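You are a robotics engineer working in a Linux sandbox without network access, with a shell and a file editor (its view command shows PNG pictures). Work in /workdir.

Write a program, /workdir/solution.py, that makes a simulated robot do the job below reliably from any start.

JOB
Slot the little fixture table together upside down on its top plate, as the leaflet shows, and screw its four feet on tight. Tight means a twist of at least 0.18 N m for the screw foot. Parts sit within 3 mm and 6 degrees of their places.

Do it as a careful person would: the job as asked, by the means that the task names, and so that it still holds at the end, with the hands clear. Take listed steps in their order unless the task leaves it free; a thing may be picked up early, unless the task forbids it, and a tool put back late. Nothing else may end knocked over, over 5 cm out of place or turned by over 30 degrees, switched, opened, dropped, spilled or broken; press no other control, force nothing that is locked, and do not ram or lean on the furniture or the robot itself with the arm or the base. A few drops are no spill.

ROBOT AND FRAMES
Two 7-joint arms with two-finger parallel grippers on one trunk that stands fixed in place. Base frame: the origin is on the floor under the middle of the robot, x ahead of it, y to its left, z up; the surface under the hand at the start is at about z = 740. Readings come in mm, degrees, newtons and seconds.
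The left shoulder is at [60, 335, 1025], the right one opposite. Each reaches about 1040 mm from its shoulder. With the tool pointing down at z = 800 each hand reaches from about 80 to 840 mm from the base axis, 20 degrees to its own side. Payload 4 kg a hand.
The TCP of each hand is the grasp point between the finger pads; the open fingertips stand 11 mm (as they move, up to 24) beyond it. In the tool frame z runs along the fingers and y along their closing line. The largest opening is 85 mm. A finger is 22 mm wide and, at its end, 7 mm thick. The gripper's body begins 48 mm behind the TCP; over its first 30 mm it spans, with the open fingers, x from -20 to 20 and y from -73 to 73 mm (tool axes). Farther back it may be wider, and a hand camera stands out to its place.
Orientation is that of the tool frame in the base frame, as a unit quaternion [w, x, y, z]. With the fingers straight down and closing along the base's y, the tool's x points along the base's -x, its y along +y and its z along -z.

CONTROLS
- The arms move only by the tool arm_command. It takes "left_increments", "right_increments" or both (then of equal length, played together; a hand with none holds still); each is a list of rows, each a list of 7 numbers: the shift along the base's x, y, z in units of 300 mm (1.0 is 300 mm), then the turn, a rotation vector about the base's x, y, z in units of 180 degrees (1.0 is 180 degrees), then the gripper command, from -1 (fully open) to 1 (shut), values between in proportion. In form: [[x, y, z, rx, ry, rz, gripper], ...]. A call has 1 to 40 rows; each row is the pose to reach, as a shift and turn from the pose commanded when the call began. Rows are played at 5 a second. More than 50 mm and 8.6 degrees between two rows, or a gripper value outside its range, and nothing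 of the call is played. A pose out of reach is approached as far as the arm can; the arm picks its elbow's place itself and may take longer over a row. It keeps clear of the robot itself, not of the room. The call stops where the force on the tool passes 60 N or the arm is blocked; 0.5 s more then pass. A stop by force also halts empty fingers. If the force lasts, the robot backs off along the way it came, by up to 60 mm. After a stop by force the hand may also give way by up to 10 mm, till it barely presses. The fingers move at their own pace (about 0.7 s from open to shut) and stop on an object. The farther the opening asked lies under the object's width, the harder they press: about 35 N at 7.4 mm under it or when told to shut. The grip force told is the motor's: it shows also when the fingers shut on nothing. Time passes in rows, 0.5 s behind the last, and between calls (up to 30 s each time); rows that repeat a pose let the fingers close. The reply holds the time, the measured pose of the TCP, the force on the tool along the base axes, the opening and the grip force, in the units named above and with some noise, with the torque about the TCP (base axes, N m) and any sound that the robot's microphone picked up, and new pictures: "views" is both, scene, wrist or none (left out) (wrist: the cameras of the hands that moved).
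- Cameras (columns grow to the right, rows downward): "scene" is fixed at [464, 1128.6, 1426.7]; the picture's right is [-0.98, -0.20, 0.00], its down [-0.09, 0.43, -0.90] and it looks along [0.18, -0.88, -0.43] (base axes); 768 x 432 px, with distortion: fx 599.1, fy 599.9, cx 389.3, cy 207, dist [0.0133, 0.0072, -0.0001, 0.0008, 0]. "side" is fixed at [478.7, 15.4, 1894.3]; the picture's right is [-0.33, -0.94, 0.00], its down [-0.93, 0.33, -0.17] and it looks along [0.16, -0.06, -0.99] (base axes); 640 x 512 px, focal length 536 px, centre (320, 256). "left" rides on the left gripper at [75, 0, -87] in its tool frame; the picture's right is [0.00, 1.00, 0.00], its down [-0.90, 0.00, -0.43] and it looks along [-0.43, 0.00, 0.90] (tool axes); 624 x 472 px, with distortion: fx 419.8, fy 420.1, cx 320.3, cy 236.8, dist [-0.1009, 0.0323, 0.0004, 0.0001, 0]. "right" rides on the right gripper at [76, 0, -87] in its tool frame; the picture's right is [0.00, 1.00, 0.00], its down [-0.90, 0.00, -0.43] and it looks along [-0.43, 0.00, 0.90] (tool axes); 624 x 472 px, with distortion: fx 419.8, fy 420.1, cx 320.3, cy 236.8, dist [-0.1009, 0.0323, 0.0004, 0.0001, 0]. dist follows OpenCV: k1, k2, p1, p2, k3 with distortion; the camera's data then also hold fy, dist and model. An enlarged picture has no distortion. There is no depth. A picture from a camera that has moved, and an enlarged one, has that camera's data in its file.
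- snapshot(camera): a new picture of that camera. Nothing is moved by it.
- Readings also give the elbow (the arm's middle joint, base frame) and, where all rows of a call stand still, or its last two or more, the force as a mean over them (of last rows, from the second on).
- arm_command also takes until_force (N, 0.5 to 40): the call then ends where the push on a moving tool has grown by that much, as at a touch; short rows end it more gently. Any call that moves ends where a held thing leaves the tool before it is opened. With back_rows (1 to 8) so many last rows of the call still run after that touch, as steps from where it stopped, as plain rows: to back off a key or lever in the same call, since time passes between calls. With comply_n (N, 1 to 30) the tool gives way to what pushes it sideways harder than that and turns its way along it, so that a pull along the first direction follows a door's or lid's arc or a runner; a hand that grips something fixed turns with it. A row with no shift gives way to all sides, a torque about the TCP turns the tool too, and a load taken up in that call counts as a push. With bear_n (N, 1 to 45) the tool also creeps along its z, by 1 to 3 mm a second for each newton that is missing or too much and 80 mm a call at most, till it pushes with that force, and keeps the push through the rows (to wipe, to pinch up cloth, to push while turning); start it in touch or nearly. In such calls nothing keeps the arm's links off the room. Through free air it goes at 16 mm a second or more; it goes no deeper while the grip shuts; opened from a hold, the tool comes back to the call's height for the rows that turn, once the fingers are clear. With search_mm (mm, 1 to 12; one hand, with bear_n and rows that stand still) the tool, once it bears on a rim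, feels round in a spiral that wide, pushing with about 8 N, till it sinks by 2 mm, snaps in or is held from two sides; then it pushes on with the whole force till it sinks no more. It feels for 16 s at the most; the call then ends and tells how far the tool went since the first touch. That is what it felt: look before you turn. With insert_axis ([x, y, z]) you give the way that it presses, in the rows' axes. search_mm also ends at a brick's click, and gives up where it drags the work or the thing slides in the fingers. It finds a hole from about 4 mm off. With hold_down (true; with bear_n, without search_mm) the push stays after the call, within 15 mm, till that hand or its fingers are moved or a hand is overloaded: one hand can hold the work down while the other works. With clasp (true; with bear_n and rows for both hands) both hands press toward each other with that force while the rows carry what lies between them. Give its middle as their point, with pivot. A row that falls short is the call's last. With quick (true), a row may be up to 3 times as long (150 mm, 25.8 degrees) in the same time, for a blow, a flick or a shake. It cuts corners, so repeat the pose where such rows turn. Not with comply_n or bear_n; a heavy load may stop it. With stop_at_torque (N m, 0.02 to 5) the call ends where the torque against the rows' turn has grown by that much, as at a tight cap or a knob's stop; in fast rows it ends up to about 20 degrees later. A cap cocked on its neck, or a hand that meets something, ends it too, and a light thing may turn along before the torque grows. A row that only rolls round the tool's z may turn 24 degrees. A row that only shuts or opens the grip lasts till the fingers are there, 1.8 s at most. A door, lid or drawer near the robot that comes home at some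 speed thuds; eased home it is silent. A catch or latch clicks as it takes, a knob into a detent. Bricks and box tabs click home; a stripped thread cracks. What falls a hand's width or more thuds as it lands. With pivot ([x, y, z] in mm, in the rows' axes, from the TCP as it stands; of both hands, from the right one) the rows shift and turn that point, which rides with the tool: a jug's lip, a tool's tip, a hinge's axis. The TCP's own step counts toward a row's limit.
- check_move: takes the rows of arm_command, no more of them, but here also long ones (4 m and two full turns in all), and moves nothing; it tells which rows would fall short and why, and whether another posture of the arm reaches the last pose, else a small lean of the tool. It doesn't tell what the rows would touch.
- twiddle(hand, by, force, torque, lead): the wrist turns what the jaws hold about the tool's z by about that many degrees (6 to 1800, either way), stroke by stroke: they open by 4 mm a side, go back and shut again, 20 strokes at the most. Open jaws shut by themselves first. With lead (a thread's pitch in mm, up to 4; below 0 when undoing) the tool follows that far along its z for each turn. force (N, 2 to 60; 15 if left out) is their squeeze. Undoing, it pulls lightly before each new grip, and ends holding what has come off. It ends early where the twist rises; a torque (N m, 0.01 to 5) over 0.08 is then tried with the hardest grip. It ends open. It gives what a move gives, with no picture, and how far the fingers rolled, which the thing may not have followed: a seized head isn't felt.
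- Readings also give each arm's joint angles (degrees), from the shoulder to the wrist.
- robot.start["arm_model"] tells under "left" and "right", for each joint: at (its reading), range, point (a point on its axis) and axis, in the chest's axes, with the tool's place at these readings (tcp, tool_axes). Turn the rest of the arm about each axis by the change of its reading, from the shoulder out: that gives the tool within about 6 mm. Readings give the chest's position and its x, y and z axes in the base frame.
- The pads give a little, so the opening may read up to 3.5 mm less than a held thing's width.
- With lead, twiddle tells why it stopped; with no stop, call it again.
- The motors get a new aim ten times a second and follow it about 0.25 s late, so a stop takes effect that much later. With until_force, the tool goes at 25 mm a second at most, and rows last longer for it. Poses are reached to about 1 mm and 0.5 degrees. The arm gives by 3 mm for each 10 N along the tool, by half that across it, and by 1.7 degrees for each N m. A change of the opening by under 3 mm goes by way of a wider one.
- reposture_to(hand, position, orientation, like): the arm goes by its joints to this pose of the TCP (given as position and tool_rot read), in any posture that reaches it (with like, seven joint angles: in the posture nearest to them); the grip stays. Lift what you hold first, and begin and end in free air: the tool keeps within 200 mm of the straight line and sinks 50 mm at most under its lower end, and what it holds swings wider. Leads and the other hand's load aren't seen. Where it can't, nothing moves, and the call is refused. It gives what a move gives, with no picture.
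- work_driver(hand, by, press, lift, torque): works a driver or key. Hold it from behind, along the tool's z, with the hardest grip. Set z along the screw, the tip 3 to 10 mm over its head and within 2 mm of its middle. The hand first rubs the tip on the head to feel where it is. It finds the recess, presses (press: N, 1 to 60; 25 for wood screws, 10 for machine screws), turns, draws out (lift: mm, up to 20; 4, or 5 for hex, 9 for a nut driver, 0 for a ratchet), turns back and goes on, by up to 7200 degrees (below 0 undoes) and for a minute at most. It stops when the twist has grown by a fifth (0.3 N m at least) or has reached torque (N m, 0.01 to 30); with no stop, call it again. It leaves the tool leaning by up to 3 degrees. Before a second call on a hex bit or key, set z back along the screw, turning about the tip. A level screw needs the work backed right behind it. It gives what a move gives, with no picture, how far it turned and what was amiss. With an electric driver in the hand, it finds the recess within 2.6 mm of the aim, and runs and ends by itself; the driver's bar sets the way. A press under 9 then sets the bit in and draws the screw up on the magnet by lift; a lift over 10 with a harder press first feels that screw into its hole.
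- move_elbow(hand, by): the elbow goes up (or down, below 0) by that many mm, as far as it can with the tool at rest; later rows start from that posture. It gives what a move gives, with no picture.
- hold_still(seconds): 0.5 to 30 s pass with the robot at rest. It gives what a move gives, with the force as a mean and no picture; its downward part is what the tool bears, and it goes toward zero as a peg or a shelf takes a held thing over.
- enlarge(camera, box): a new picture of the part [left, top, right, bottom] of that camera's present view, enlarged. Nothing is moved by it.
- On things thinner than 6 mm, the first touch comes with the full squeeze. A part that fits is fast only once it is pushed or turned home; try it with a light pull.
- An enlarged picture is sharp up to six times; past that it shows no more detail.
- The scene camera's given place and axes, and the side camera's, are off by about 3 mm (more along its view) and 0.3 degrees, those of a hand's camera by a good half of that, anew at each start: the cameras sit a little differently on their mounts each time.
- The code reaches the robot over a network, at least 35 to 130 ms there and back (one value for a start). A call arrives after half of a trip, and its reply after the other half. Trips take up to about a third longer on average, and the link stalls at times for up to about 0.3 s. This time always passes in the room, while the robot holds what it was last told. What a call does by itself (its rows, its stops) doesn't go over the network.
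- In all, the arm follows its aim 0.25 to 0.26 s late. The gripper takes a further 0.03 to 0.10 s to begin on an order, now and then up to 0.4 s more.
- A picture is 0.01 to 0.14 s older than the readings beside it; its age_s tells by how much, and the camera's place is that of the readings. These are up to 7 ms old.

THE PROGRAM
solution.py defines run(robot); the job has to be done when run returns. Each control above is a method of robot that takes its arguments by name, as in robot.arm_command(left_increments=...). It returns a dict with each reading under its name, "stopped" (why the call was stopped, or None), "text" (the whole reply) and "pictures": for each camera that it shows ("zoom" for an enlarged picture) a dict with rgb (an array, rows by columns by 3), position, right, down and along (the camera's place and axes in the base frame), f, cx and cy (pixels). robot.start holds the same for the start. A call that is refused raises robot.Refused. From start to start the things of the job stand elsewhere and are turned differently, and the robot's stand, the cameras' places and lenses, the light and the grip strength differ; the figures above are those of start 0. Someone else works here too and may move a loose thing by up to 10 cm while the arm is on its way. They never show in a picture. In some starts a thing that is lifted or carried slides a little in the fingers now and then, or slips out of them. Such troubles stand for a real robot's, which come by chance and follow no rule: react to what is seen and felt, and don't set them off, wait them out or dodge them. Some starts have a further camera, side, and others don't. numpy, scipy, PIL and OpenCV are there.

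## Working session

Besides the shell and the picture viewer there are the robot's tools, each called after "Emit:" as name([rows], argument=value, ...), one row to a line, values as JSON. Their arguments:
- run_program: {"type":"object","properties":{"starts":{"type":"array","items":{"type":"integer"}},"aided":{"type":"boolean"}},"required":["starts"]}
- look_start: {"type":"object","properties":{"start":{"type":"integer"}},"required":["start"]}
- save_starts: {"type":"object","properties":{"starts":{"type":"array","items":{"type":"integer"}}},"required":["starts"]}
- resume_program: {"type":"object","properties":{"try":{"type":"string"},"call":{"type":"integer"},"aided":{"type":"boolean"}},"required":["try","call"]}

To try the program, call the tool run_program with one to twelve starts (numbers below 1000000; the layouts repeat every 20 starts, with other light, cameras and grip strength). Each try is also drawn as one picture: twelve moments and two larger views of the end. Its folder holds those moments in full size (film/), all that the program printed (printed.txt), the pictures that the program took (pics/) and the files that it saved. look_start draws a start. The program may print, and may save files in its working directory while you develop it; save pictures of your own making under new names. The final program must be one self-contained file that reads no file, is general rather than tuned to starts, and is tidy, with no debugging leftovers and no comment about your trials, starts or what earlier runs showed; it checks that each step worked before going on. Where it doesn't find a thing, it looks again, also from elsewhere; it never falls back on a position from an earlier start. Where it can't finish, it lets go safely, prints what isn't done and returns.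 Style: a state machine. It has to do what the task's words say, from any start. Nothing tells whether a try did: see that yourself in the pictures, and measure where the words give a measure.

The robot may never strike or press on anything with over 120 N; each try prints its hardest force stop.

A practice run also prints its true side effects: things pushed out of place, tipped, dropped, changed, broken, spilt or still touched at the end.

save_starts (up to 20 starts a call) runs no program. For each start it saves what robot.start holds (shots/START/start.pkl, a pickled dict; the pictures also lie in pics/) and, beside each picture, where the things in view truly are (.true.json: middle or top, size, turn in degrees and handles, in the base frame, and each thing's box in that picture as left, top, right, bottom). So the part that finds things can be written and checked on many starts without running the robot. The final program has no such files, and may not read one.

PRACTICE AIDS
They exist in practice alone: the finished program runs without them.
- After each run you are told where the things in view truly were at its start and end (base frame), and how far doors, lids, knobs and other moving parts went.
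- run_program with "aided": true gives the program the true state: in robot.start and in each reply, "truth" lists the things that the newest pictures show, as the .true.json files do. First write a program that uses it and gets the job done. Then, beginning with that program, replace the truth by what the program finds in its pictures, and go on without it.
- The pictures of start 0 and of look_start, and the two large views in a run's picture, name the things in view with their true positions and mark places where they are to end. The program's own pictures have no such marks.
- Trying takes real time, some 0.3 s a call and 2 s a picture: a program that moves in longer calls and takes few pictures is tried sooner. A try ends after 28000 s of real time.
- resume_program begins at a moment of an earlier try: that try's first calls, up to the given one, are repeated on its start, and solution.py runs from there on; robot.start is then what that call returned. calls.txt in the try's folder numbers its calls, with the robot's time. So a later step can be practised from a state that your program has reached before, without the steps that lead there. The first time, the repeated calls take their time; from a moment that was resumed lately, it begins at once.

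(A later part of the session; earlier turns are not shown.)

```bash
cd /workdir && cat src/40_bench.py
```

```text
# ---------------------------------------------------------------- what lies on the bench

CELL = 4.0
MAP_X, MAP_Y = np.arange(380, 1120, CELL), np.arange(-780, 781, CELL)
MAP = np.stack(np.meshgrid(MAP_X, MAP_Y, [BENCH_HEIGHT], indexing="ij"), axis=-1)[:, :, 0]
SURE, PLAIN = 0.45, 0.66


def cell_of(points):
    """The index of each point's cell in a flattened map."""
    rows, columns = np.moveaxis(np.rint((points[..., :2] - MAP[0, 0, :2]) / CELL).astype(np.int32), -1, 0)
    return np.clip(rows, 0, len(MAP_X) - 1) * len(MAP_Y) + np.clip(columns, 0, len(MAP_Y) - 1)


def cell_steps(offsets):
    """By how much each offset changes the index in a flattened map."""
    return np.trunc(offsets[:, :2] / CELL).astype(np.int32) @ [len(MAP_Y), 1]


def relief(things):
    """A map of how high the things stand."""
    heights = np.full(MAP.shape[:2], BENCH_HEIGHT, np.float32)
    for thing in things:
        points = carry(thing.pose, thing.shape.skin(0.7 * CELL))
        np.maximum.at(heights.ravel(), cell_of(points), points[:, 2].astype(np.float32))
    return heights


def resting_poses(shape, cells, heights):
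    """For each way of lying: the poses at which the shape comes to rest with its middle over the cells."""
    probes = shape.skin(12.0)
    for turns in shape.ways_to_lie:
        lows = np.empty((len(turns), len(cells)), np.float32)
        for low, points in zip(lows, carry(turns, probes)):
            points = points[np.argsort(points[:, 2])]
            steps, lowest = np.unique(cell_steps(points), return_index=True)
            low[:] = (heights.take(steps[:, None] + cells, mode="clip") - points[lowest, 2:]).max(axis=0)
        resting = turns.astype(np.float32)[lows.argmin(axis=0)]
        resting[:, :3, 3] = np.c_[MAP.reshape(-1, 3)[cells, :2], lows.min(axis=0)]
        yield resting[resting[:, 2, 3] < BENCH_HEIGHT + 125]


def judge(shape, pose, pictures, others, freedom=FREE):
    """Fit the shape; gives the pose and how well edges and colours bear it out."""
    pose, support = fit(shape, pose, pictures, others, freedom, (4.0, 3.0, 2.0, 1.2, 0.8))
    return pose, support * min(1.0, 0.2 + colour_share(pictures, carry(pose, shape.spine), shape.colours, -1))


def judge_nearby(shape, pose, pictures, others, span):
    """Judge the shape at its best place within the span round the pose, at the same height and tilt."""
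    spin = [1, 1, 1, 1, 1, shape is not FOOT or abs(pose[2, 2]) < 0.95]
    slid = slide_onto(shape, pose, pictures, others, flat_steps(span, 500 / max(shape.high[0], 50)) * spin)
    return max((judge(shape, guess, pictures, others, FLAT * spin) for guess in (pose, slid)), key=lambda each: each[1])


def levelled(shape, pose, score, pictures, others):
    """The pose squarely on the ground under it, unless the pictures speak for its tilt."""
    up = pose[:3, np.argmax(abs(pose[2, :3]))]
    up = up * np.sign(up[2])
    level = nudged(pose, np.r_[0, 0, 0, unit(np.cross(up, Z)) * angle_between(up, Z)])
    ground = relief(others).ravel()[cell_of(pose[:3, 3])]
    level = raised(level, ground - carry(level, shape.skin())[:, 2].min())
    level, level_score = judge_nearby(shape, level, pictures, others, 8.0)
    return level if level_score > score - 0.05 else pose


def hub_evidence(pose, pictures):
    """How much the pictures speak for a foot's bright hub on the side where this pose has it."""
    hub, knurl = carry(pose, FOOT.spine * 0.53 - 9 * Z), carry(pose, FOOT.spine)
    return sum(picture.brightness_at(hub) - picture.brightness_at(knurl) - 0.3 for picture in pictures
               if angle_between(picture.eye - pose[:3, 3], pose[:3, 2]) > 82 and picture.shows(hub).all())


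def right_way_round(shape, pose, score, pictures, others):
    """The pose and its score, turned over where the pictures speak for that."""
    turned, turned_score = judge(shape, pose @ turn(X, 180), pictures, others)
    if shape is FOOT:
        better = hub_evidence(turned, pictures) > hub_evidence(pose, pictures)
    elif shape is BAR:
        better = turned[2, 2] > 0
    else:
        better = turned_score > score and turned[2, 2] > -0.6
    return (turned, turned_score) if better else (pose, score)


def seen_edges(picture, things):
    """The points of the things' edges that the picture should show, and how well it shows each."""
    points, support = [np.zeros((0, 3))], [[]]
    for thing in things:
        others = [other for other in things if other is not thing]
        _, offsets, strengths = picture.nearest_edges(thing, others, 1.0)
        points.append(carry(thing.pose, picture.edges_shown(thing, others)[:, 0]))
        support.append(strengths * (abs(offsets) < 1.2))
    return np.concatenate(points), np.concatenate(support)


def opacity(thing, pictures, backdrops):
    """1 where the edges behind the thing are hidden as they should be, less where they show through."""
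    through = np.concatenate([support[thing.hides(picture.eye, points)]
                              for picture, (points, support) in zip(pictures, backdrops)])
    return min(1.0, 1 - 1.5 * np.sum(through - 0.35) / (len(through) + 40))


def steadiness(thing, others):
    """1 where the thing is borne up on all sides of its middle, less where it would fall."""
    points = carry(thing.pose, thing.shape.skin(4.0))
    props = [BENCH_TOP] + [other for other in others if other.shape is not LEAFLET]
    touching = points[np.min([prop.distance(points, 7.0) for prop in props], axis=0) < 6, :2].astype(np.float32)
    steady = len(touching) and cv2.pointPolygonTest(cv2.convexHull(touching), thing.middle[:2].tolist(), True) > -4
    return 1.0 if steady else 0.8


def search(shape, pictures, others, area, wanted=1):
    """Up to so many things of this shape, lying anyhow in the area of the map."""
    heights = relief(others)
    ground = np.dstack([MAP[..., :2], heights])
    coloured = np.any([colour_share(pictures, ground + lift * Z, shape.colours) > 0.7 for lift in range(3, 60, 7)], 0)
    cells = np.flatnonzero(area & ndimage.binary_dilation(coloured, iterations=3 if shape is FOOT else 1))
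    poses = best_poses(shape, resting_poses(shape, cells, heights), pictures, 14 + 8 * wanted)
    backdrops = [seen_edges(picture, others) for picture in pictures]
    judged = []
    for guess in poses:
        pose, score = judge(shape, guess, pictures, others)
        thing = Thing(shape, pose)
        judged.append((pose, score, score * opacity(thing, pictures, backdrops) * steadiness(thing, others)))
    found = []
    for pose, score, merit in sorted(judged, key=lambda each: -each[2]):
        if len(found) < wanted and merit > SURE and clearance(shape.spine, pose, others + found)[0] > -1:
            pose = levelled(shape, *right_way_round(shape, pose, score, pictures, others), pictures, others)
            found.append(Thing(shape, pose, merit < PLAIN or angle_between(pose[:3, 2], Z) > 5))
    return found


def find_board(shape, pictures, others):
    """The pose of a flat board on the bench, from the patch that it makes on the wood; or None."""
    top = MAP - shape.low[2] * Z
    own, wood = (colour_share(pictures, top, colours).astype(np.float32) for colours in (shape.colours, [WOOD]))
    own[relief(others) > BENCH_HEIGHT] = -1
    ticks = np.arange(-54, 55) * CELL
    around = np.stack(np.meshgrid(ticks, ticks, [0], indexing="ij"), axis=-1)[:, :, 0]
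    guesses = []
    for yaw in range(-90, 90, 2):
        out = (np.abs(carry(turn(Z, -yaw), around)) - shape.high)[..., :2].max(axis=-1)
        inside, brim, outside = (np.float32(zone / zone.sum())
                                 for zone in (out < 0, abs(out + 6) < 6, abs(out - 8) < 6))
        scores = cv2.filter2D(own, -1, inside) + cv2.filter2D(wood, -1, 2 * outside - brim - inside)
        guesses.append((scores.max(), shift(*top.reshape(-1, 3)[scores.argmax()]) @ turn(Z, yaw)))
    pose = slide_onto(shape, max(guesses, key=lambda guess: guess[0])[1], pictures, others, flat_steps(8, 3))
    pose, support = fit(shape, pose, pictures, others, FLAT)
    return pose if support > 0.2 else None


def find_leaflet(pictures, others):
    """The leaflet on its stand, or None."""
    white = colour_share(pictures, MAP + 8 * Z, LEAFLET.colours) > 0.5
    spots = MAP[ndimage.binary_dilation(white, iterations=2) & ~ndimage.binary_erosion(white, iterations=2)]
    poses = np.array([turn(Z, yaw) @ LEAFLET_LEAN for yaw in np.arange(-45, 45, 1.5)])
    poses = np.repeat(poses[:, None], len(spots), axis=1)
    poses[..., :3, 3] += spots
    judged = [judge(LEAFLET, pose, pictures, others, FLAT) for pose in best_poses(LEAFLET, poses, pictures, 4)]
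    pose, score = max(judged, key=lambda each: each[1], default=(None, 0.0))
    return Thing(LEAFLET, pose) if score > 0.25 else None


def calibrate(arms, plate, pictures, others):
    """Set the cameras' mounts so that all pictures agree on the plate; gives the plate's pose.

    Unknown are the plate's pose, both mounts, and a small error in the tool's pose in each picture.
    """
    mounts = [arm.mount for arm in arms]
    spreads = np.array([[10, 10, 0.3, 0.01, 0.01, 10]] + [[4, 4, 4, 0.5, 0.5, 0.5]] * 2
                       + [[0.3, 0.3, 0.3, 0.1, 0.1, 0.1]] * len(pictures))
    amounts = np.zeros(spreads.size)
    rows, gaps, weights = [], [], []
    for number, picture in enumerate(pictures):
        seen = slide_onto(PLATE, plate, [picture], others, flat_steps(5, 0.6))
        seen, support = fit(PLATE, seen, [picture], others, FREE, (2.0, 1.5, 1.0, 1.0))
        levers, offsets, strengths = picture.nearest_edges(Thing(PLATE, seen), others, 1.0)
        row = np.zeros((len(levers), *spreads.shape))
        row[:, 0] = levers
        for unknown, pivot, axes in ((1 + arms.index(picture.arm), picture.eye, picture.tool[:3, :3]),
                                     (3 + number, picture.tool[:3, 3], np.eye(3))):
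            swing = levers[:, 3:] + np.radians(np.cross(seen[:3, 3] - pivot, levers[:, :3]))
            row[:, unknown] = -np.c_[levers[:, :3] @ axes, swing @ axes]
        rows.append((row * spreads).reshape(len(levers), spreads.size))
        gaps.append(offsets + levers @ step_between(plate, seen))
        weights.append(strengths * (support > 0.6))
    for reach in (8.0, 2.0):
        amounts = settle(*map(np.concatenate, (rows, gaps, weights)), amounts, reach)
    steps = amounts.reshape(spreads.shape) * spreads
    for arm, mount, step in zip(arms, mounts, steps[1:]):
        arm.mount = nudged(mount, step)
    return nudged(plate, steps[0])


def wood_colour(pictures):
    """The colour in which these pictures of one camera show the bench's wood."""
    rgb = np.concatenate([picture.rgb[::6, ::6].reshape(-1, 3) for picture in pictures]) + np.float32(1)
    red, green, blue = np.log(rgb).T
    warm = (red - blue > 0.22) & (abs(red - green - 0.2) < 0.25) & (green - blue > 0.15)
    return np.median(rgb[warm], axis=0) if warm.any() else WOOD_RGB


def find_rack(shape, pictures, others):
    """A rack, turned so that its combs lie where the pictures show steel; or None."""
    pose = find_board(shape, pictures, others)
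    if pose is None:
        return None
    combs = skin_of(shape.blocks[1:3], 10.0)
    return Thing(shape, max(pose, pose @ turn(Z, 180),
                            key=lambda way: colour_share(pictures, carry(way, combs), STEEL, -1)))


def span_of(things, front, back, aside):
    """The part of the map that the things span together, with these margins."""
    corners = np.concatenate([carry(thing.pose, thing.shape.corners()) for thing in things])[:, :2]
    low, high = corners.min(axis=0) - [front, aside], corners.max(axis=0) + [back, aside]
    return np.all((MAP[..., :2] > low) & (MAP[..., :2] < high), axis=-1)


def rise(part, goal):
    """By how much the part's highest end stands over its place at the goal."""
    return np.max((carry(part.pose, part.shape.spine) - carry(goal, part.shape.spine))[:, 2])


class Bench:
    """What is known to lie where."""

    def __init__(self):
        self.plate = None
        self.filled = frozenset()
        self.fixtures = []
        self.loose = []
        self.mishaps = []
        self.inland = None

    @property
    def table(self):
        return Thing(table_shape(self.filled), self.plate)

    def things(self, without=None):
        table = [] if self.plate is None else [self.table]
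        return table + self.fixtures + [part for part in self.loose if part is not without]

    def obstacles(self, without=None):
        return [BENCH_TOP, *self.things(without)]

    def open_seats(self, shape=None):
        return [number for number, seat in enumerate(SEATS)
                if number not in self.filled and shape in (None, seat.shape)]

    def missing(self, shape):
        return len(self.open_seats(shape)) - sum(part.shape is shape for part in self.loose)

    def follow_table(self, pictures, others=(), guesses=()):
        """Find the table where it was, or else near one of the guesses; tells whether it is there."""
        shape, others = self.table.shape, [*self.loose, *others]
        fits = [] if self.plate is None else [fit(shape, self.plate, pictures, others, FLAT)]
        if not fits or fits[0][1] < 0.7:
            fits += [fit(shape, slide_onto(shape, guess, pictures, others, flat_steps(9, 4)), pictures, others, FLAT)
                     for guess in (self.plate, *guesses) if guess is not None]
        pose, support = max(fits, key=lambda each: each[1], default=(None, 0.0))
        if support > SURE:
            self.plate = pose
        return support > SURE

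    def follow_part(self, part, pictures, span=12.0):
        """Find a loose part near where it should be; tells whether it is there."""
        pose, score = judge_nearby(part.shape, part.pose, pictures, self.things(part), span)
        if score > SURE:
            part.pose = pose
        return score > SURE

    def is_seated(self, number, pictures):
        """Whether the pictures show a part well down in this seat."""
        shape, goal = SEATS[number].shape, self.plate @ SEATS[number].pose
        others = [Thing(table_shape(self.filled - {number}), self.plate), *self.loose]
        pose = slide_onto(shape, goal, pictures, others, np.outer(np.arange(-2, 9, 0.5), np.eye(6)[2]))
        pose, support = fit(shape, pose, pictures, others, in_axes(goal, [0.3, 0.3, 5, 0.3, 5, 0.1]))
        return support > SURE and rise(Thing(shape, pose), goal) < 2.5

    def take_stock(self, pictures):
        """Find the racks, the leaflet and all parts that are not in their seats."""
        guesses, self.loose, self.fixtures = [part for part in self.loose if not part.doubtful], [], []
        for shape in (CROSS_RACK, LONG_RACK):
            self.fixtures += filter(None, [find_rack(shape, pictures, self.things())])
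        guesses += [Thing(shape, rack.pose @ pose) for rack in self.fixtures for shape, pose in RACKED[rack.shape]]
        boards = self.things()
        leaflets = list(filter(None, [find_leaflet(pictures, boards)]))
        self.fixtures += leaflets
        for part in guesses:
            if (self.missing(part.shape) and self.follow_part(part, pictures, 5.0)
                    and clearance(part.shape.spine, part.pose, self.loose)[0] > 0):
                self.loose.append(part)
        covered = (colour_share(pictures, MAP, [WOOD]) > 0.4) | (relief(self.things()) > BENCH_HEIGHT)
        covered = ndimage.binary_fill_holes(ndimage.binary_closing(covered, iterations=8))
        self.inland = CELL * ndimage.distance_transform_edt(covered & span_of(boards, 125, 260, 220))
        area = (self.inland > 0) & (relief(leaflets) == BENCH_HEIGHT)
        for shape in filter(self.missing, HANDLING):
            self.loose += search(shape, pictures, self.things(), area, self.missing(shape))

    def free_rests(self, shape, obstacles):
        """For each way of setting the part down: the poses on even ground with room round them."""
        ground = self.inland > 25
        heights = np.where(ground, relief(obstacles), 0)
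        low, high = ndimage.minimum_filter(heights, 7), ndimage.maximum_filter(heights, 7)
        cells = cell_of(MAP[::4, ::4][ground[::4, ::4]])
        for rest in HANDLING[shape].rests:
            bottom, top = np.percentile(carry(rest, shape.skin())[:, 2], [0, 100])
            around = ndimage.maximum_filter(heights, 2 * int((28 + 0.4 * (top - bottom)) / CELL) + 1)
            poses = []
            for yaw in range(0, 360, 15):
                way = turn(Z, yaw) @ rest
                under = cells + np.unique(cell_steps(carry(way, shape.skin(12.0))))[:, None]
                floor = low.take(under, mode="clip").min(axis=0)
                free = ((abs(floor - BENCH_HEIGHT) < 15) & (high.take(under, mode="clip").max(axis=0) < floor + 1)
                        & (around.take(under, mode="clip").max(axis=0) < floor + 21))
                spots = np.c_[MAP.reshape(-1, 3)[cells[free], :2], floor[free] - bottom]
                poses += [shift(*spot) @ way for spot in spots]
            yield np.reshape(poses, (-1, 4, 4))
```

```bash
cd /workdir && cat src/50_plan.py src/55_moves.py
```

```text
# ---------------------------------------------------------------- the way of a part to its seat

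STEEPEST_LEAN = 62.0
REGRASP_COST = 8.0
MEETINGS = np.array([shift(x, y, 950) @ turn(vector) for x in (600, 690) for y in (-140, 0, 140)
                     for vector in Rotation.random(500, random_state=0).as_rotvec(degrees=True)])

# A part is taken by the arm with the grasp.  It then goes to the rest, or to the meeting where
# the other arm takes it with the second grasp, or else to its seat.
Transfer = namedtuple("Transfer", "arm grasp rest meeting second", defaults=(None, None, None))


def cheapest(costs, count):
    """The indices of up to so many finite costs, from the lowest on."""
    order = np.argsort(costs, axis=None)[:min(count, np.isfinite(costs).sum())]
    return zip(*np.unravel_index(order, costs.shape))


def has_room(grasp, pose, obstacles):
    """Whether a hand can come, shut, open and go, where it holds a part at this pose."""
    tool = pose @ grasp.pose
    return clearance(hand_skin(grasp.opening, grasp.width), [tool, tool @ BACKED_OFF], obstacles, 1.0).min() > 0


def turns_of(shape, pose):
    return np.array([pose @ turn(Z, yaw) for yaw in range(0, 360, HANDLING[shape].period)])


@lru_cache(maxsize=None)
def grasps_of(shape):
    """The grasps at which the part itself keeps clear of the hand's body."""
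    grasps = HANDLING[shape].grasps
    gaps = clearance(halo(HAND_BODY, 10.0), [grasp.pose for grasp in grasps], [Thing(shape, UPRIGHT)])
    return list(itertools.compress(grasps, gaps > 0))


class Planner:
    """Finds how the arms bring one part to a seat, if need be by way of the bench or the other hand.

    A table of costs has a row for each arm and a column for each grasp.
    """

    def __init__(self, arms, bench, part, goals, keep_out, for_later):
        self.arms, self.bench, self.part, self.goals = arms, bench, part, goals
        self.keep_out, self.for_later = keep_out, for_later
        self.handling = HANDLING[part.shape]
        self.obstacles = bench.obstacles(part)
        self.grasps = grasps_of(part.shape)
        self.poses, _, _, self.costs, self.square, _ = map(np.array, zip(*self.grasps))

    def holding(self, pose, obstacles, lift=25.0, lean=STEEPEST_LEAN):
        """The costs of holding the part at this pose and lifting it from there."""
        tools = pose @ self.poses
        costs = np.array([np.maximum(arm.strain(tools), arm.strain(raised(tools, lift))) for arm in self.arms])
        costs = np.where(angle_between(tools[:, :3, 2], -Z) < lean, costs, np.inf)
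        for column in np.flatnonzero(np.isfinite(costs).any(axis=0) & bool(obstacles)):
            if not has_room(self.grasps[column], pose, obstacles):
                costs[:, column] = np.inf
        return costs

    @cached_property
    def picking(self):
        """The costs of picking the part up; a grasp like one that has failed costs more."""
        tools = self.part.pose @ self.poses
        failures = sum((length(tools[:, :3, 3] - failed[:3, 3]) < 20) * (angle_between(tools[:, :3, 2], failed[:3, 2]) < 15)
                       * (abs(tools[:, :3, 1] @ failed[:3, 1]) > 0.9) for failed in self.bench.mishaps)
        return self.holding(self.part.pose, self.obstacles) + self.costs + 2.0 * failures

    @cached_property
    def seating(self):
        obstacles = [] if self.for_later else self.obstacles
        return np.min([self.holding(pose, obstacles, self.handling.entry + HOVER, self.handling.lean)
                       for goal in self.goals for pose in turns_of(self.part.shape, goal)], axis=0)

    @cached_property
    def rests(self):
        """Free poses on the bench, and for each the tables of costs of taking and of leaving it there."""
        poses, taking, leaving = [], [], []
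        for free in self.bench.free_rests(self.part.shape, self.bench.things(self.part) + self.keep_out):
            near = np.min([length(free[:, :2, 3] - arm.shoulder[:2]) for arm in self.arms], axis=0) < 760
            free = np.random.default_rng(0).permutation(free[near])[:250 if poses else 1000]
            costs = np.full((len(free), 2, len(self.grasps)), np.inf, np.float32)
            for column, grasp in enumerate(self.grasps if len(free) else []):
                tools = free @ grasp.pose
                floor = carry(free[0], self.part.shape.skin())[:, 2].min()
                if (angle_between(tools[0, :3, 2], -Z) < STEEPEST_LEAN
                        and carry(tools[0], hand_skin(grasp.opening))[:, 2].min() > floor):
                    costs[:, :, column] = np.transpose([arm.strain(raised(tools, HOVER)) for arm in self.arms])
            tall = np.ptp(carry(free, self.part.shape.corners())[..., 2], axis=1) > 32
            poses.append(free)
            taking.append(np.where(self.square, costs + self.costs.astype(np.float32), np.float32(np.inf)))
            leaving.append(np.where(self.square | ~tall[:, None, None], costs, np.float32(np.inf)))
        return [np.concatenate(each) for each in (poses, taking, leaving)]

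    @cached_property
    def onward(self):
        """What it costs to get to the seat from each of the rests, and from each hold."""
        _, taking, leaving = self.rests
        from_hold = self.seating.astype(np.float32)
        for _ in range(3):
            from_rest = (taking + from_hold).min(axis=(1, 2)) + REGRASP_COST
            from_hold = np.minimum(from_hold, (leaving + from_rest[:, None, None]).min(axis=0, initial=np.inf))
        return from_rest, from_hold

    def outlook(self):
        """A rough cost of the part's whole way, by which to choose among parts."""
        return min((self.picking + self.seating).min(), self.picking.min() + 3 * REGRASP_COST)

    def direct(self, entry):
        for row, column in cheapest(entry + self.seating, 0 if self.for_later else 1):
            return Transfer(self.arms[row], self.grasps[column])
        return None

    def by_the_bench(self, entry, dead_end=np.inf):
        """The best transfer to a rest; one with no way on from it costs dead_end."""
        poses, taking, leaving = self.rests
        from_rest, from_hold = self.onward
        detours = length(poses[:, :3, 3] - self.part.middle) + length(poses[:, :3, 3] - self.goals[0][:3, 3])
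        arriving = leaving + entry.astype(np.float32)
        brinks = np.maximum(130 - self.bench.inland.ravel()[cell_of(poses[:, :3, 3])], 0)
        costs = arriving.min(axis=(1, 2)) + np.minimum(from_rest, dead_end) + detours / 400 + brinks / 30
        for number, in cheapest(costs, 300):
            (row, column), = cheapest(arriving[number], 1)
            ways_on = [self.grasps[later] for _, later in cheapest(taking[number] + from_hold, 3)]
            if has_room(self.grasps[column], poses[number], self.obstacles) and (
                    not ways_on or any(has_room(grasp, poses[number], self.obstacles) for grasp in ways_on)):
                return Transfer(self.arms[row], self.grasps[column], poses[number])
        return None

    def by_the_other_hand(self, entry):
        for row, column in cheapest(entry, 60):
            giver, grasp = self.arms[row], self.grasps[column]
            hand = Thing(hand_shape(grasp.opening), grasp.pose)
            apart = angle_between(self.poses[:, :3, 2], grasp.pose[:3, 2])
            costs = np.where(self.square & (apart > 80), self.onward[1][1 - row] + self.costs - apart / 60, np.inf)
            for later, in cheapest(costs, 40):
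                second = self.grasps[later]
                if not has_room(second, UPRIGHT, [hand]):
                    continue
                strains = sum(arm.strain(MEETINGS @ (hold.pose @ back)) for back in (UPRIGHT, BACKED_OFF)
                              for arm, hold in ((giver, grasp), (giver.other, second)))
                for number, in cheapest(strains, 20):
                    if all(has_room(hold, raised(MEETINGS[number], -40), self.obstacles) for hold in (grasp, second)):
                        if clearance(self.part.shape.skin(), MEETINGS[number], self.obstacles)[0] > 25:
                            return Transfer(giver, grasp, None, MEETINGS[number], second)
        return None

    def transfer(self, entry):
        """The first transfer on the part's way, from holds that cost so much to come by; or None."""
        if np.isinf(entry).all():
            return None
        return (self.direct(entry) or self.by_the_bench(entry) or self.by_the_other_hand(entry)
                or self.by_the_bench(entry, 10 * REGRASP_COST))

    def hold_of(self, arm):
        """The table of costs for the part as this arm holds it."""
        return np.where([[each is arm and grasp is arm.grasp for grasp in self.grasps] for each in self.arms],
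                        0.0, np.inf)


# ---------------------------------------------------------------- moving and looking over the bench

TRAVEL_LEVELS = (0, 850, 890, 930, 980, 1040, 1100)
SWEEP = ((600, 520, 3), (590, 310, 3), (620, 100, 3), (820, 100, 18), (820, 310, 18), (820, 520, 18))
ROUND = ((110, 0, 330), (35, 35, 230), (-35, 12, 330), (-110, 35, 270))
SIGHTS = np.array([turn(Z, way) @ turn(Y, lean) @ turn(Z, roll - way) for lean in (2, 12, 24, 35, 46)
                   for way in range(0, 360, 30) for roll in range(0, 360, 20)])
SIDE_SIGHTS = np.array([[turn(Z, way) @ turn(Y, lean) @ turn(Z, roll) for roll in range(0, 360, 20)]
                        for lean in (52, 60, 68) for way in range(0, 360, 12)])
EASY_JOINTS = (-15, 15, -15, 95, 5, 65, 20)


class Mover:
    """Takes the hands round the things on the bench and round each other."""

    def __init__(self, arms, bench):
        self.arms = arms
        self.bench = bench
        self.sweeps = 0

    def obstacles(self, arm):
        return self.bench.obstacles() + list(filter(None, [arm.other.hand, arm.other.load]))

    @staticmethod
    def clear_way(arm, goal, obstacles):
        """Stations of the lowest way to the goal that keeps off the obstacles, or None."""
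        skin = arm.skin()
        ends = clearance(skin, [arm.aim, goal], obstacles)
        for margin, detour, level in itertools.product((22, 8), ([], [arm.rest]), TRAVEL_LEVELS):
            up, over = (arm.within_reach(raised(pose, max(0, level - pose[2, 3]))) for pose in (arm.aim, goal))
            stations = [up, *detour, over, goal]
            poses = np.array([arm.within_reach(pose) for pose in arm.route(stations, 20.0)])
            away = length(poses[:, None, :3, 3] - [arm.aim[:3, 3], goal[:3, 3]])
            wanted = np.minimum((ends - 3 + 0.2 * away).min(axis=1), margin)
            bends = arm.posture(np.array([arm.aim, *poses]))[1]
            if bends.min() >= min(margin, *bends[[0, -1]] - 3) and np.all(clearance(skin, poses, obstacles) > wanted):
                return stations
        return None

    def travel(self, arm, goal, opening=None, other_stays=False):
        """Take the hand and its load to the goal; an empty other hand makes room first."""
        if opening is not None:
            arm.opening = opening
        if not (other_stays or arm.other.held):
            way = self.clear_way(arm, goal, self.bench.obstacles()) or [goal]
            if clearance(arm.skin(), arm.route(way), [arm.other.hand], 60.0).min() < 40:
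                self.park(arm.other)
        for _ in range(2):
            way = self.clear_way(arm, goal, self.obstacles(arm))
            if way is None:
                raise Setback(f"the {arm.name} hand has no clear way")
            arm.move(*map(arm.within_reach, arm.route(way, 30.0 if arm.held else 44.0)), goal)
            miss = step_between(goal, arm.pose)
            if length(miss[:3]) < 8 and length(miss[3:]) < 4 and arm.reading("joint angles")[5] > 0:
                return
            self.unwind(arm)
        raise Setback(f"the {arm.name} hand does not get where it should")

    def unwind(self, arm):
        """Bring an arm that has run into its joints' ends back to an easy posture, high over the bench."""
        high = raised(arm.rest, 40)
        arm.lift(max(0, high[2, 3] - arm.aim[2, 3]))
        arm.rig.call("reposture_to", hand=arm.name, position=high[:3, 3].tolist(), like=list(EASY_JOINTS),
                     orientation=np.roll(Rotation.from_matrix(high[:3, :3]).as_quat(), 1).tolist())
        arm.aim = arm.pose

    def park(self, arm):
        if length(step_between(arm.aim, arm.rest)) > 10:
            self.travel(arm, arm.rest, other_stays=True)

    @staticmethod
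    def best_viewpoint(arm, poses, costs, obstacles):
        """The cheapest of the poses that has room for an open hand, or None."""
        return next((poses[index] for index in cheapest(costs + arm.strain(poses), 300)
                     if clearance(hand_skin(WIDEST), poses[index], obstacles)[0] > 25), None)

    def sweep(self):
        """Pictures of the whole bench from above, from somewhat other places each time."""
        pictures, offset = [], [-50 * np.sin(2 * self.sweeps), 90 * np.sin(1.3 * self.sweeps), 0]
        self.sweeps += 1
        for arm in self.arms:
            for x, y, lean in SWEEP:
                target = np.add([x, y * arm.side, BENCH_HEIGHT], offset)
                self.travel(arm, arm.within_reach(arm.sighting(target, 440, turn(Y, -lean))), WIDEST)
                pictures.append(arm.picture())
        return pictures

    def look(self, arm, target, views=ROUND):
        """Pictures of the target, from views given as (the wrist's roll, lean, distance)."""
        pictures = []
        for roll, lean, distance in views:
            poses = arm.sighting(target, distance, SIGHTS)
            costs = abs(arm.posture(poses)[2] - roll) / 10 + abs(angle_between(SIGHTS[:, :3, 2], Z) - lean) / 5
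            viewpoint = self.best_viewpoint(arm, poses, costs, self.bench.obstacles())
            if viewpoint is not None:
                self.travel(arm, viewpoint, WIDEST)
                pictures.append(arm.picture())
        return pictures

    def nearer_arm(self, point):
        return min(self.arms, key=lambda arm: length(point - arm.shoulder))

    def watch(self, worker, part, keep_out=()):
        """Bring the other hand's camera to where it sees, from the side, the part at the worker's hand."""
        watcher, ways = worker.other, SIDE_SIGHTS[:, 0, :3, 2]
        poses = watcher.sighting(part.middle, 280, SIDE_SIGHTS)
        edges, screens = carry(part.pose, part.shape.edges[::7, 0]), [worker.hand, *self.bench.things()]
        hidden = [np.any([thing.hides(part.middle + 280 * way, edges) for thing in screens], axis=0).mean()
                  if way[1] * watcher.side > 0.2 else np.inf for way in ways]
        costs = 10 * np.array(hidden) - 8 * np.minimum(abs(ways @ worker.pose[:3, 1]), 0.65)
        costs = costs[:, None] + length(poses[..., :3, 3] - watcher.aim[:3, 3]) / 300
        viewpoint = self.best_viewpoint(watcher, poses, costs, self.obstacles(watcher) + list(keep_out))
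        if viewpoint is None:
            raise Setback(f"the {part.shape.name} cannot be seen from the side")
        self.travel(watcher, viewpoint, WIDEST, other_stays=True)
```

```bash
cd /workdir && sed -n 1,260p src/60_job.py
```

```text
# ---------------------------------------------------------------- the job

MOST_SETBACKS, MOST_ERRANDS, MOST_ATTEMPTS, MOST_STROKES = 25, 120, 5, 18
PITCH = 1.25
STROKE = 210.0
TIGHT = 0.28
TURNING_HAND = Shape("turning hand", [], [peg(106, -175, -78), peg(75, -92, -15)])


def hook(arm, plate):
    """The pose at which the arm's fingertips stand on the bench behind the plate's far edge."""
    for lean in range(18, 46, 2):
        pose = (plate @ shift(106, 100 * arm.side, -6) @ turn(Z, 180) @ turn(Y, lean) @ DOWN
                @ shift(HALF_PAD, 0, -finger_reach(30)))
        if np.isfinite(arm.strain(raised(pose, HOVER))):
            break
    return pose


def pull_needed(arms, plate):
    """How far the plate has to come nearer for a hand to stand upright over each of its corners."""
    tools = np.array([plate @ shift(x, y, 140) @ DOWN for x, y in CORNERS])
    far_rib = plate @ shift(LONG_RIB_X[0], 0, 70)
    for pull in range(0, 160, 2):
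        near = shift(*(-pull * plate[:3, 0]))
        corners = np.min([arm.posture(near @ tools)[0] for arm in arms], axis=0)
        leaning = [arm.posture(near @ far_rib @ turn(X, -30 * arm.side) @ DOWN)[0] for arm in arms]
        if max(*corners, *leaning) < LONGEST_STRETCH - 18:
            break
    return pull


def stroke(start, axis, degrees):
    """Rows that turn the tool from the start down a thread round the upright through the axis point."""
    return [shift(*axis) @ shift(z=-PITCH * angle / 360) @ turn(Z, -angle) @ shift(*-axis) @ start
            for angle in np.linspace(0, degrees, int(abs(degrees) / 22) + 2)]


def wound_back(arm, poses):
    """That one of the tool's poses which leaves the wrist a full stroke."""
    return np.argmin(abs(arm.posture(poses)[2] + STROKE / 2))


class Job:
    """The state machine.  Each state is a method that does its step, checks it and gives the next state."""

    def __init__(self, robot):
        self.rig = Rig(robot)
        self.arms = self.rig.arms
        self.bench = Bench()
        self.mover = Mover(self.arms, self.bench)
        self.home = None
        self.trouble_spot = None
        self.setbacks = self.errands = self.pulls = 0
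        self.planner = self.transfer = self.seat = self.slack_foot = None

    def run(self):
        state = self.survey
        while state:
            try:
                state = state()
            except Setback as setback:
                print(f"Setback: {setback}.")
                self.setbacks += 1
                state = None if state == self.finish else self.recover
        self.report()

    def report(self):
        for shape in HANDLING:
            if self.bench.open_seats(shape):
                print(f"Not done: {len(self.bench.open_seats(shape))} x {shape.name} not fitted.")
        if self.slack_foot is not None:
            print("Not done: a screw foot is not tight.")

    @property
    def carrier(self):
        return next((arm for arm in self.arms if arm.held), None)

    @property
    def pull(self):
        pull = pull_needed(self.arms, self.bench.plate)
        return pull if pull > 10 and self.pulls < MOST_ATTEMPTS and not self.bench.filled else 0

    def corridor(self):
        """The room that the table takes up, on its way nearer and while it is built."""
        return Thing(Shape("corridor", [], [block(100 + self.pull / 2, 150, -6, 110, -self.pull / 2)]),
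                     self.bench.plate)

    # ------------------------------------------------------------ looking

    def survey(self):
        """Look over the bench and find everything on it."""
        bench = self.bench
        pictures = self.mover.sweep()
        for arm in self.arms:
            arm.wood = wood_colour([picture for picture in pictures if picture.arm is arm])
        if not bench.follow_table(pictures, guesses=[find_board(PLATE, pictures, [])]):
            raise Setback("the top plate is not to be seen")
        if self.home is None:
            bench.fixtures = list(filter(None, [find_leaflet(pictures, bench.things())]))
            pictures += self.align_cameras(pictures)
            self.home = bench.plate
        if all(SEATS[number].shape is LONG_RIB for number in bench.filled):
            bench.filled = frozenset(number for number in bench.filled if bench.is_seated(number, pictures))
        self.find_parts(pictures)
        self.count_fallen_into_place()
        return self.choose

    def find_parts(self, pictures):
        """Take stock, with close looks at what is doubtful and a second sweep for what is missing."""
        bench, visited = self.bench, []
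        spots = [] if self.trouble_spot is None else [self.trouble_spot]
        for attempt in range(3):
            for spot in spots:
                if all(length(spot - earlier) > 70 for earlier in visited):
                    pictures += self.mover.look(self.mover.nearer_arm(spot), spot)
                    visited.append(spot)
            bench.take_stock(pictures)
            spots = [part.middle for part in bench.loose
                     if part.doubtful and all(length(part.middle - earlier) > 70 for earlier in visited)]
            if not attempt and any(map(bench.missing, HANDLING)):
                pictures += self.mover.sweep()
            elif not spots:
                break

    def align_cameras(self, earlier=()):
        """Calibrate both hands' cameras on the plate; gives the pictures taken for it."""
        bench = self.bench
        pictures = [picture for arm in self.arms for picture in self.mover.look(arm, bench.plate[:3, 3])]
        bench.plate = calibrate(self.arms, bench.plate, [*earlier, *pictures], bench.loose)
        return pictures

    def count_fallen_into_place(self):
        bench = self.bench
        for part in list(bench.loose):
            for number in bench.open_seats(part.shape) if part.shape is not FOOT else []:
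                goals = turns_of(part.shape, bench.plate @ SEATS[number].pose)
                misses = length(carry(goals, part.shape.spine) - carry(part.pose, part.shape.spine))
                if misses.max(axis=1).min() < 3:
                    bench.loose.remove(part)
                    bench.filled |= {number}

    def side_pictures(self, worker, part):
        """Pictures of a part at the worker's hand from both cameras."""
        return [worker.other.picture(carry(part.pose, part.shape.corners(40))), worker.picture()]

    def measure_hold(self, arm, pictures):
        """Find how the part sits in the fingers, where it may have slid."""
        shape, others, tool = arm.held.shape, self.bench.things(), arm.pose
        freedom = in_axes(tool, [5, 0.3, 5, 0.1 if arm.grasp.square else 8, 0.1 if shape is FOOT else 5, 0.3])
        swing = min(12.0, 600 / length(shape.high))
        best = fit(shape, arm.load.pose, pictures, others, freedom)
        for span in (7, 18, 45):
            steps = grid_of_steps(in_axes(tool, [span, 0, min(span, 12), 0, swing * span / 18, 0])[::2], (21, 11, 9))
            slid = slide_onto(shape, arm.load.pose, pictures, others, steps)
            best = max(best, fit(shape, slid, pictures, others, freedom), key=lambda each: each[1])
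            if span > 10 and best[1] > SURE + 0.15:
                break
        if best[1] < SURE:
            raise Setback(f"the {shape.name} does not show in the {arm.name} hand as it should")
        arm.held.pose = inverse(tool) @ best[0]

    # ------------------------------------------------------------ deciding

    def choose(self):
        """Decide what comes next: clearing the way, bringing the plate near, or the next seat."""
        bench = self.bench
        self.errands += 1
        if self.errands > MOST_ERRANDS:
            return self.finish
        if self.slack_foot is not None:
            return self.tighten
        if not bench.open_seats():
            return self.push_back
        self.seat = bench.open_seats()[0]
        shape = SEATS[self.seat].shape
        parts = self.parts_in_the_way()
        if not parts and self.pull:
            return self.draw_near
        parts = parts or [part for part in bench.loose if part.shape is shape]
        if not parts:
            raise Setback(f"no {shape.name} is to be seen")
        neighbours = [other for other in bench.loose if other.shape in (LEG, FOOT)
                      and any(0 < length(other.middle - part.middle) < 150 for part in parts)]
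        if self.plan(parts, None if self.pull else shape) or self.plan(neighbours, None):
            return self.fetch
        self.trouble_spot = parts[0].middle
        raise Setback(f"no hand can take the {parts[0].shape.name}")

    def parts_in_the_way(self):
        """Loose parts where the table is to be, where the hands pull it, or leaning on other parts."""
        bench, corridor = self.bench, self.corridor()
        hooks = [hook(arm, bench.plate) for arm in self.arms]
        flat_parts = [part for part in bench.loose if part.shape not in (LEG, FOOT)]
        return [part for part in bench.loose
                if clearance(part.shape.skin(), part.pose, [corridor], 50.0)[0] < (40 if part.shape is LEG else 10)
                or self.pull and clearance(hand_skin(30), hooks, [part]).min() < 5
                or part not in flat_parts and clearance(part.shape.skin(4.0), part.pose, flat_parts)[0] < 4]

    def plan(self, parts, due):
        """Settle on the cheapest transfer of one of the parts; those not of the due shape go aside."""
        plate, planners = self.bench.plate @ shift(-self.pull), []
        for part in parts:
            seats = [self.seat] if part.shape is due else self.bench.open_seats(part.shape)
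            planners.append(Planner(self.arms, self.bench, part, [plate @ SEATS[number].pose for number in seats],
                                    self.keep_out(), part.shape is not due))
        for self.planner in sorted(planners, key=Planner.outlook):
            self.transfer = self.planner.transfer(self.planner.picking)
            if self.transfer:
                return True
        return False

    def keep_out(self):
        hooks = [Thing(hand_shape(30), hook(arm, self.bench.plate)) for arm in self.arms if self.pull]
        return [self.corridor(), *hooks]

    def deliver(self):
        """Decide where the part in the hand goes."""
        self.transfer = self.planner.transfer(self.planner.hold_of(self.carrier))
        if self.transfer is None:
            raise Setback(f"there is no place for the {self.carrier.held.shape.name}")
        if self.transfer.rest is not None:
            return self.set_down
        if self.transfer.meeting is not None:
            return self.hand_over
        return self.start_thread if self.carrier.held.shape is FOOT else self.slot_in

    # ------------------------------------------------------------ moving the plate

    def draw_near(self):
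        """Pull the plate into reach by its far edge, with both hands."""
        bench, pull = self.bench, self.pull
        self.pulls += 1
        for arm in self.arms:
            self.mover.travel(arm, raised(hook(arm, bench.plate), HOVER), 30)
            if not arm.move(raised(arm.aim, -HOVER - 8), pace=3, until_force=3):
                raise Setback("a hand does not feel the bench behind the plate")
        way = -bench.plate[:3, 0]
        moves = [shift(*(reach * way + height * Z)) for reach, height in ((0, -5), (pull + 13, -5), (pull - 3, 2))]
        self.rig.play({arm: arm.route([move @ arm.aim for move in moves], 4.1) for arm in self.arms})
        for arm in self.arms:
            arm.lift(70)
        guesses = [bench.plate @ shift(-went) for went in np.arange(pull + 6, 0, -15)]
        middle = guesses[0][:3, 3]
        if not bench.follow_table(self.mover.look(self.mover.nearer_arm(middle), middle, ROUND[2:3]), (), guesses):
            raise Setback("the plate is not where it was pulled to")
        if not self.pull:
            self.align_cameras()
        return self.choose

    def push_back(self):
        """Push the finished table back to where its plate lay."""
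        bench = self.bench
        if self.home[0, 3] - bench.plate[0, 3] < 3:
            return self.finish
        touch = (shift(LONG_RIB_X[-1] - 2, 0, 14) @ turn(Z, 180) @ turn(Y, 6) @ DOWN
                 @ shift(-HALF_PAD, 0, -finger_reach(WIDEST)))
        arm = self.mover.nearer_arm(bench.plate[:3, 3])
```

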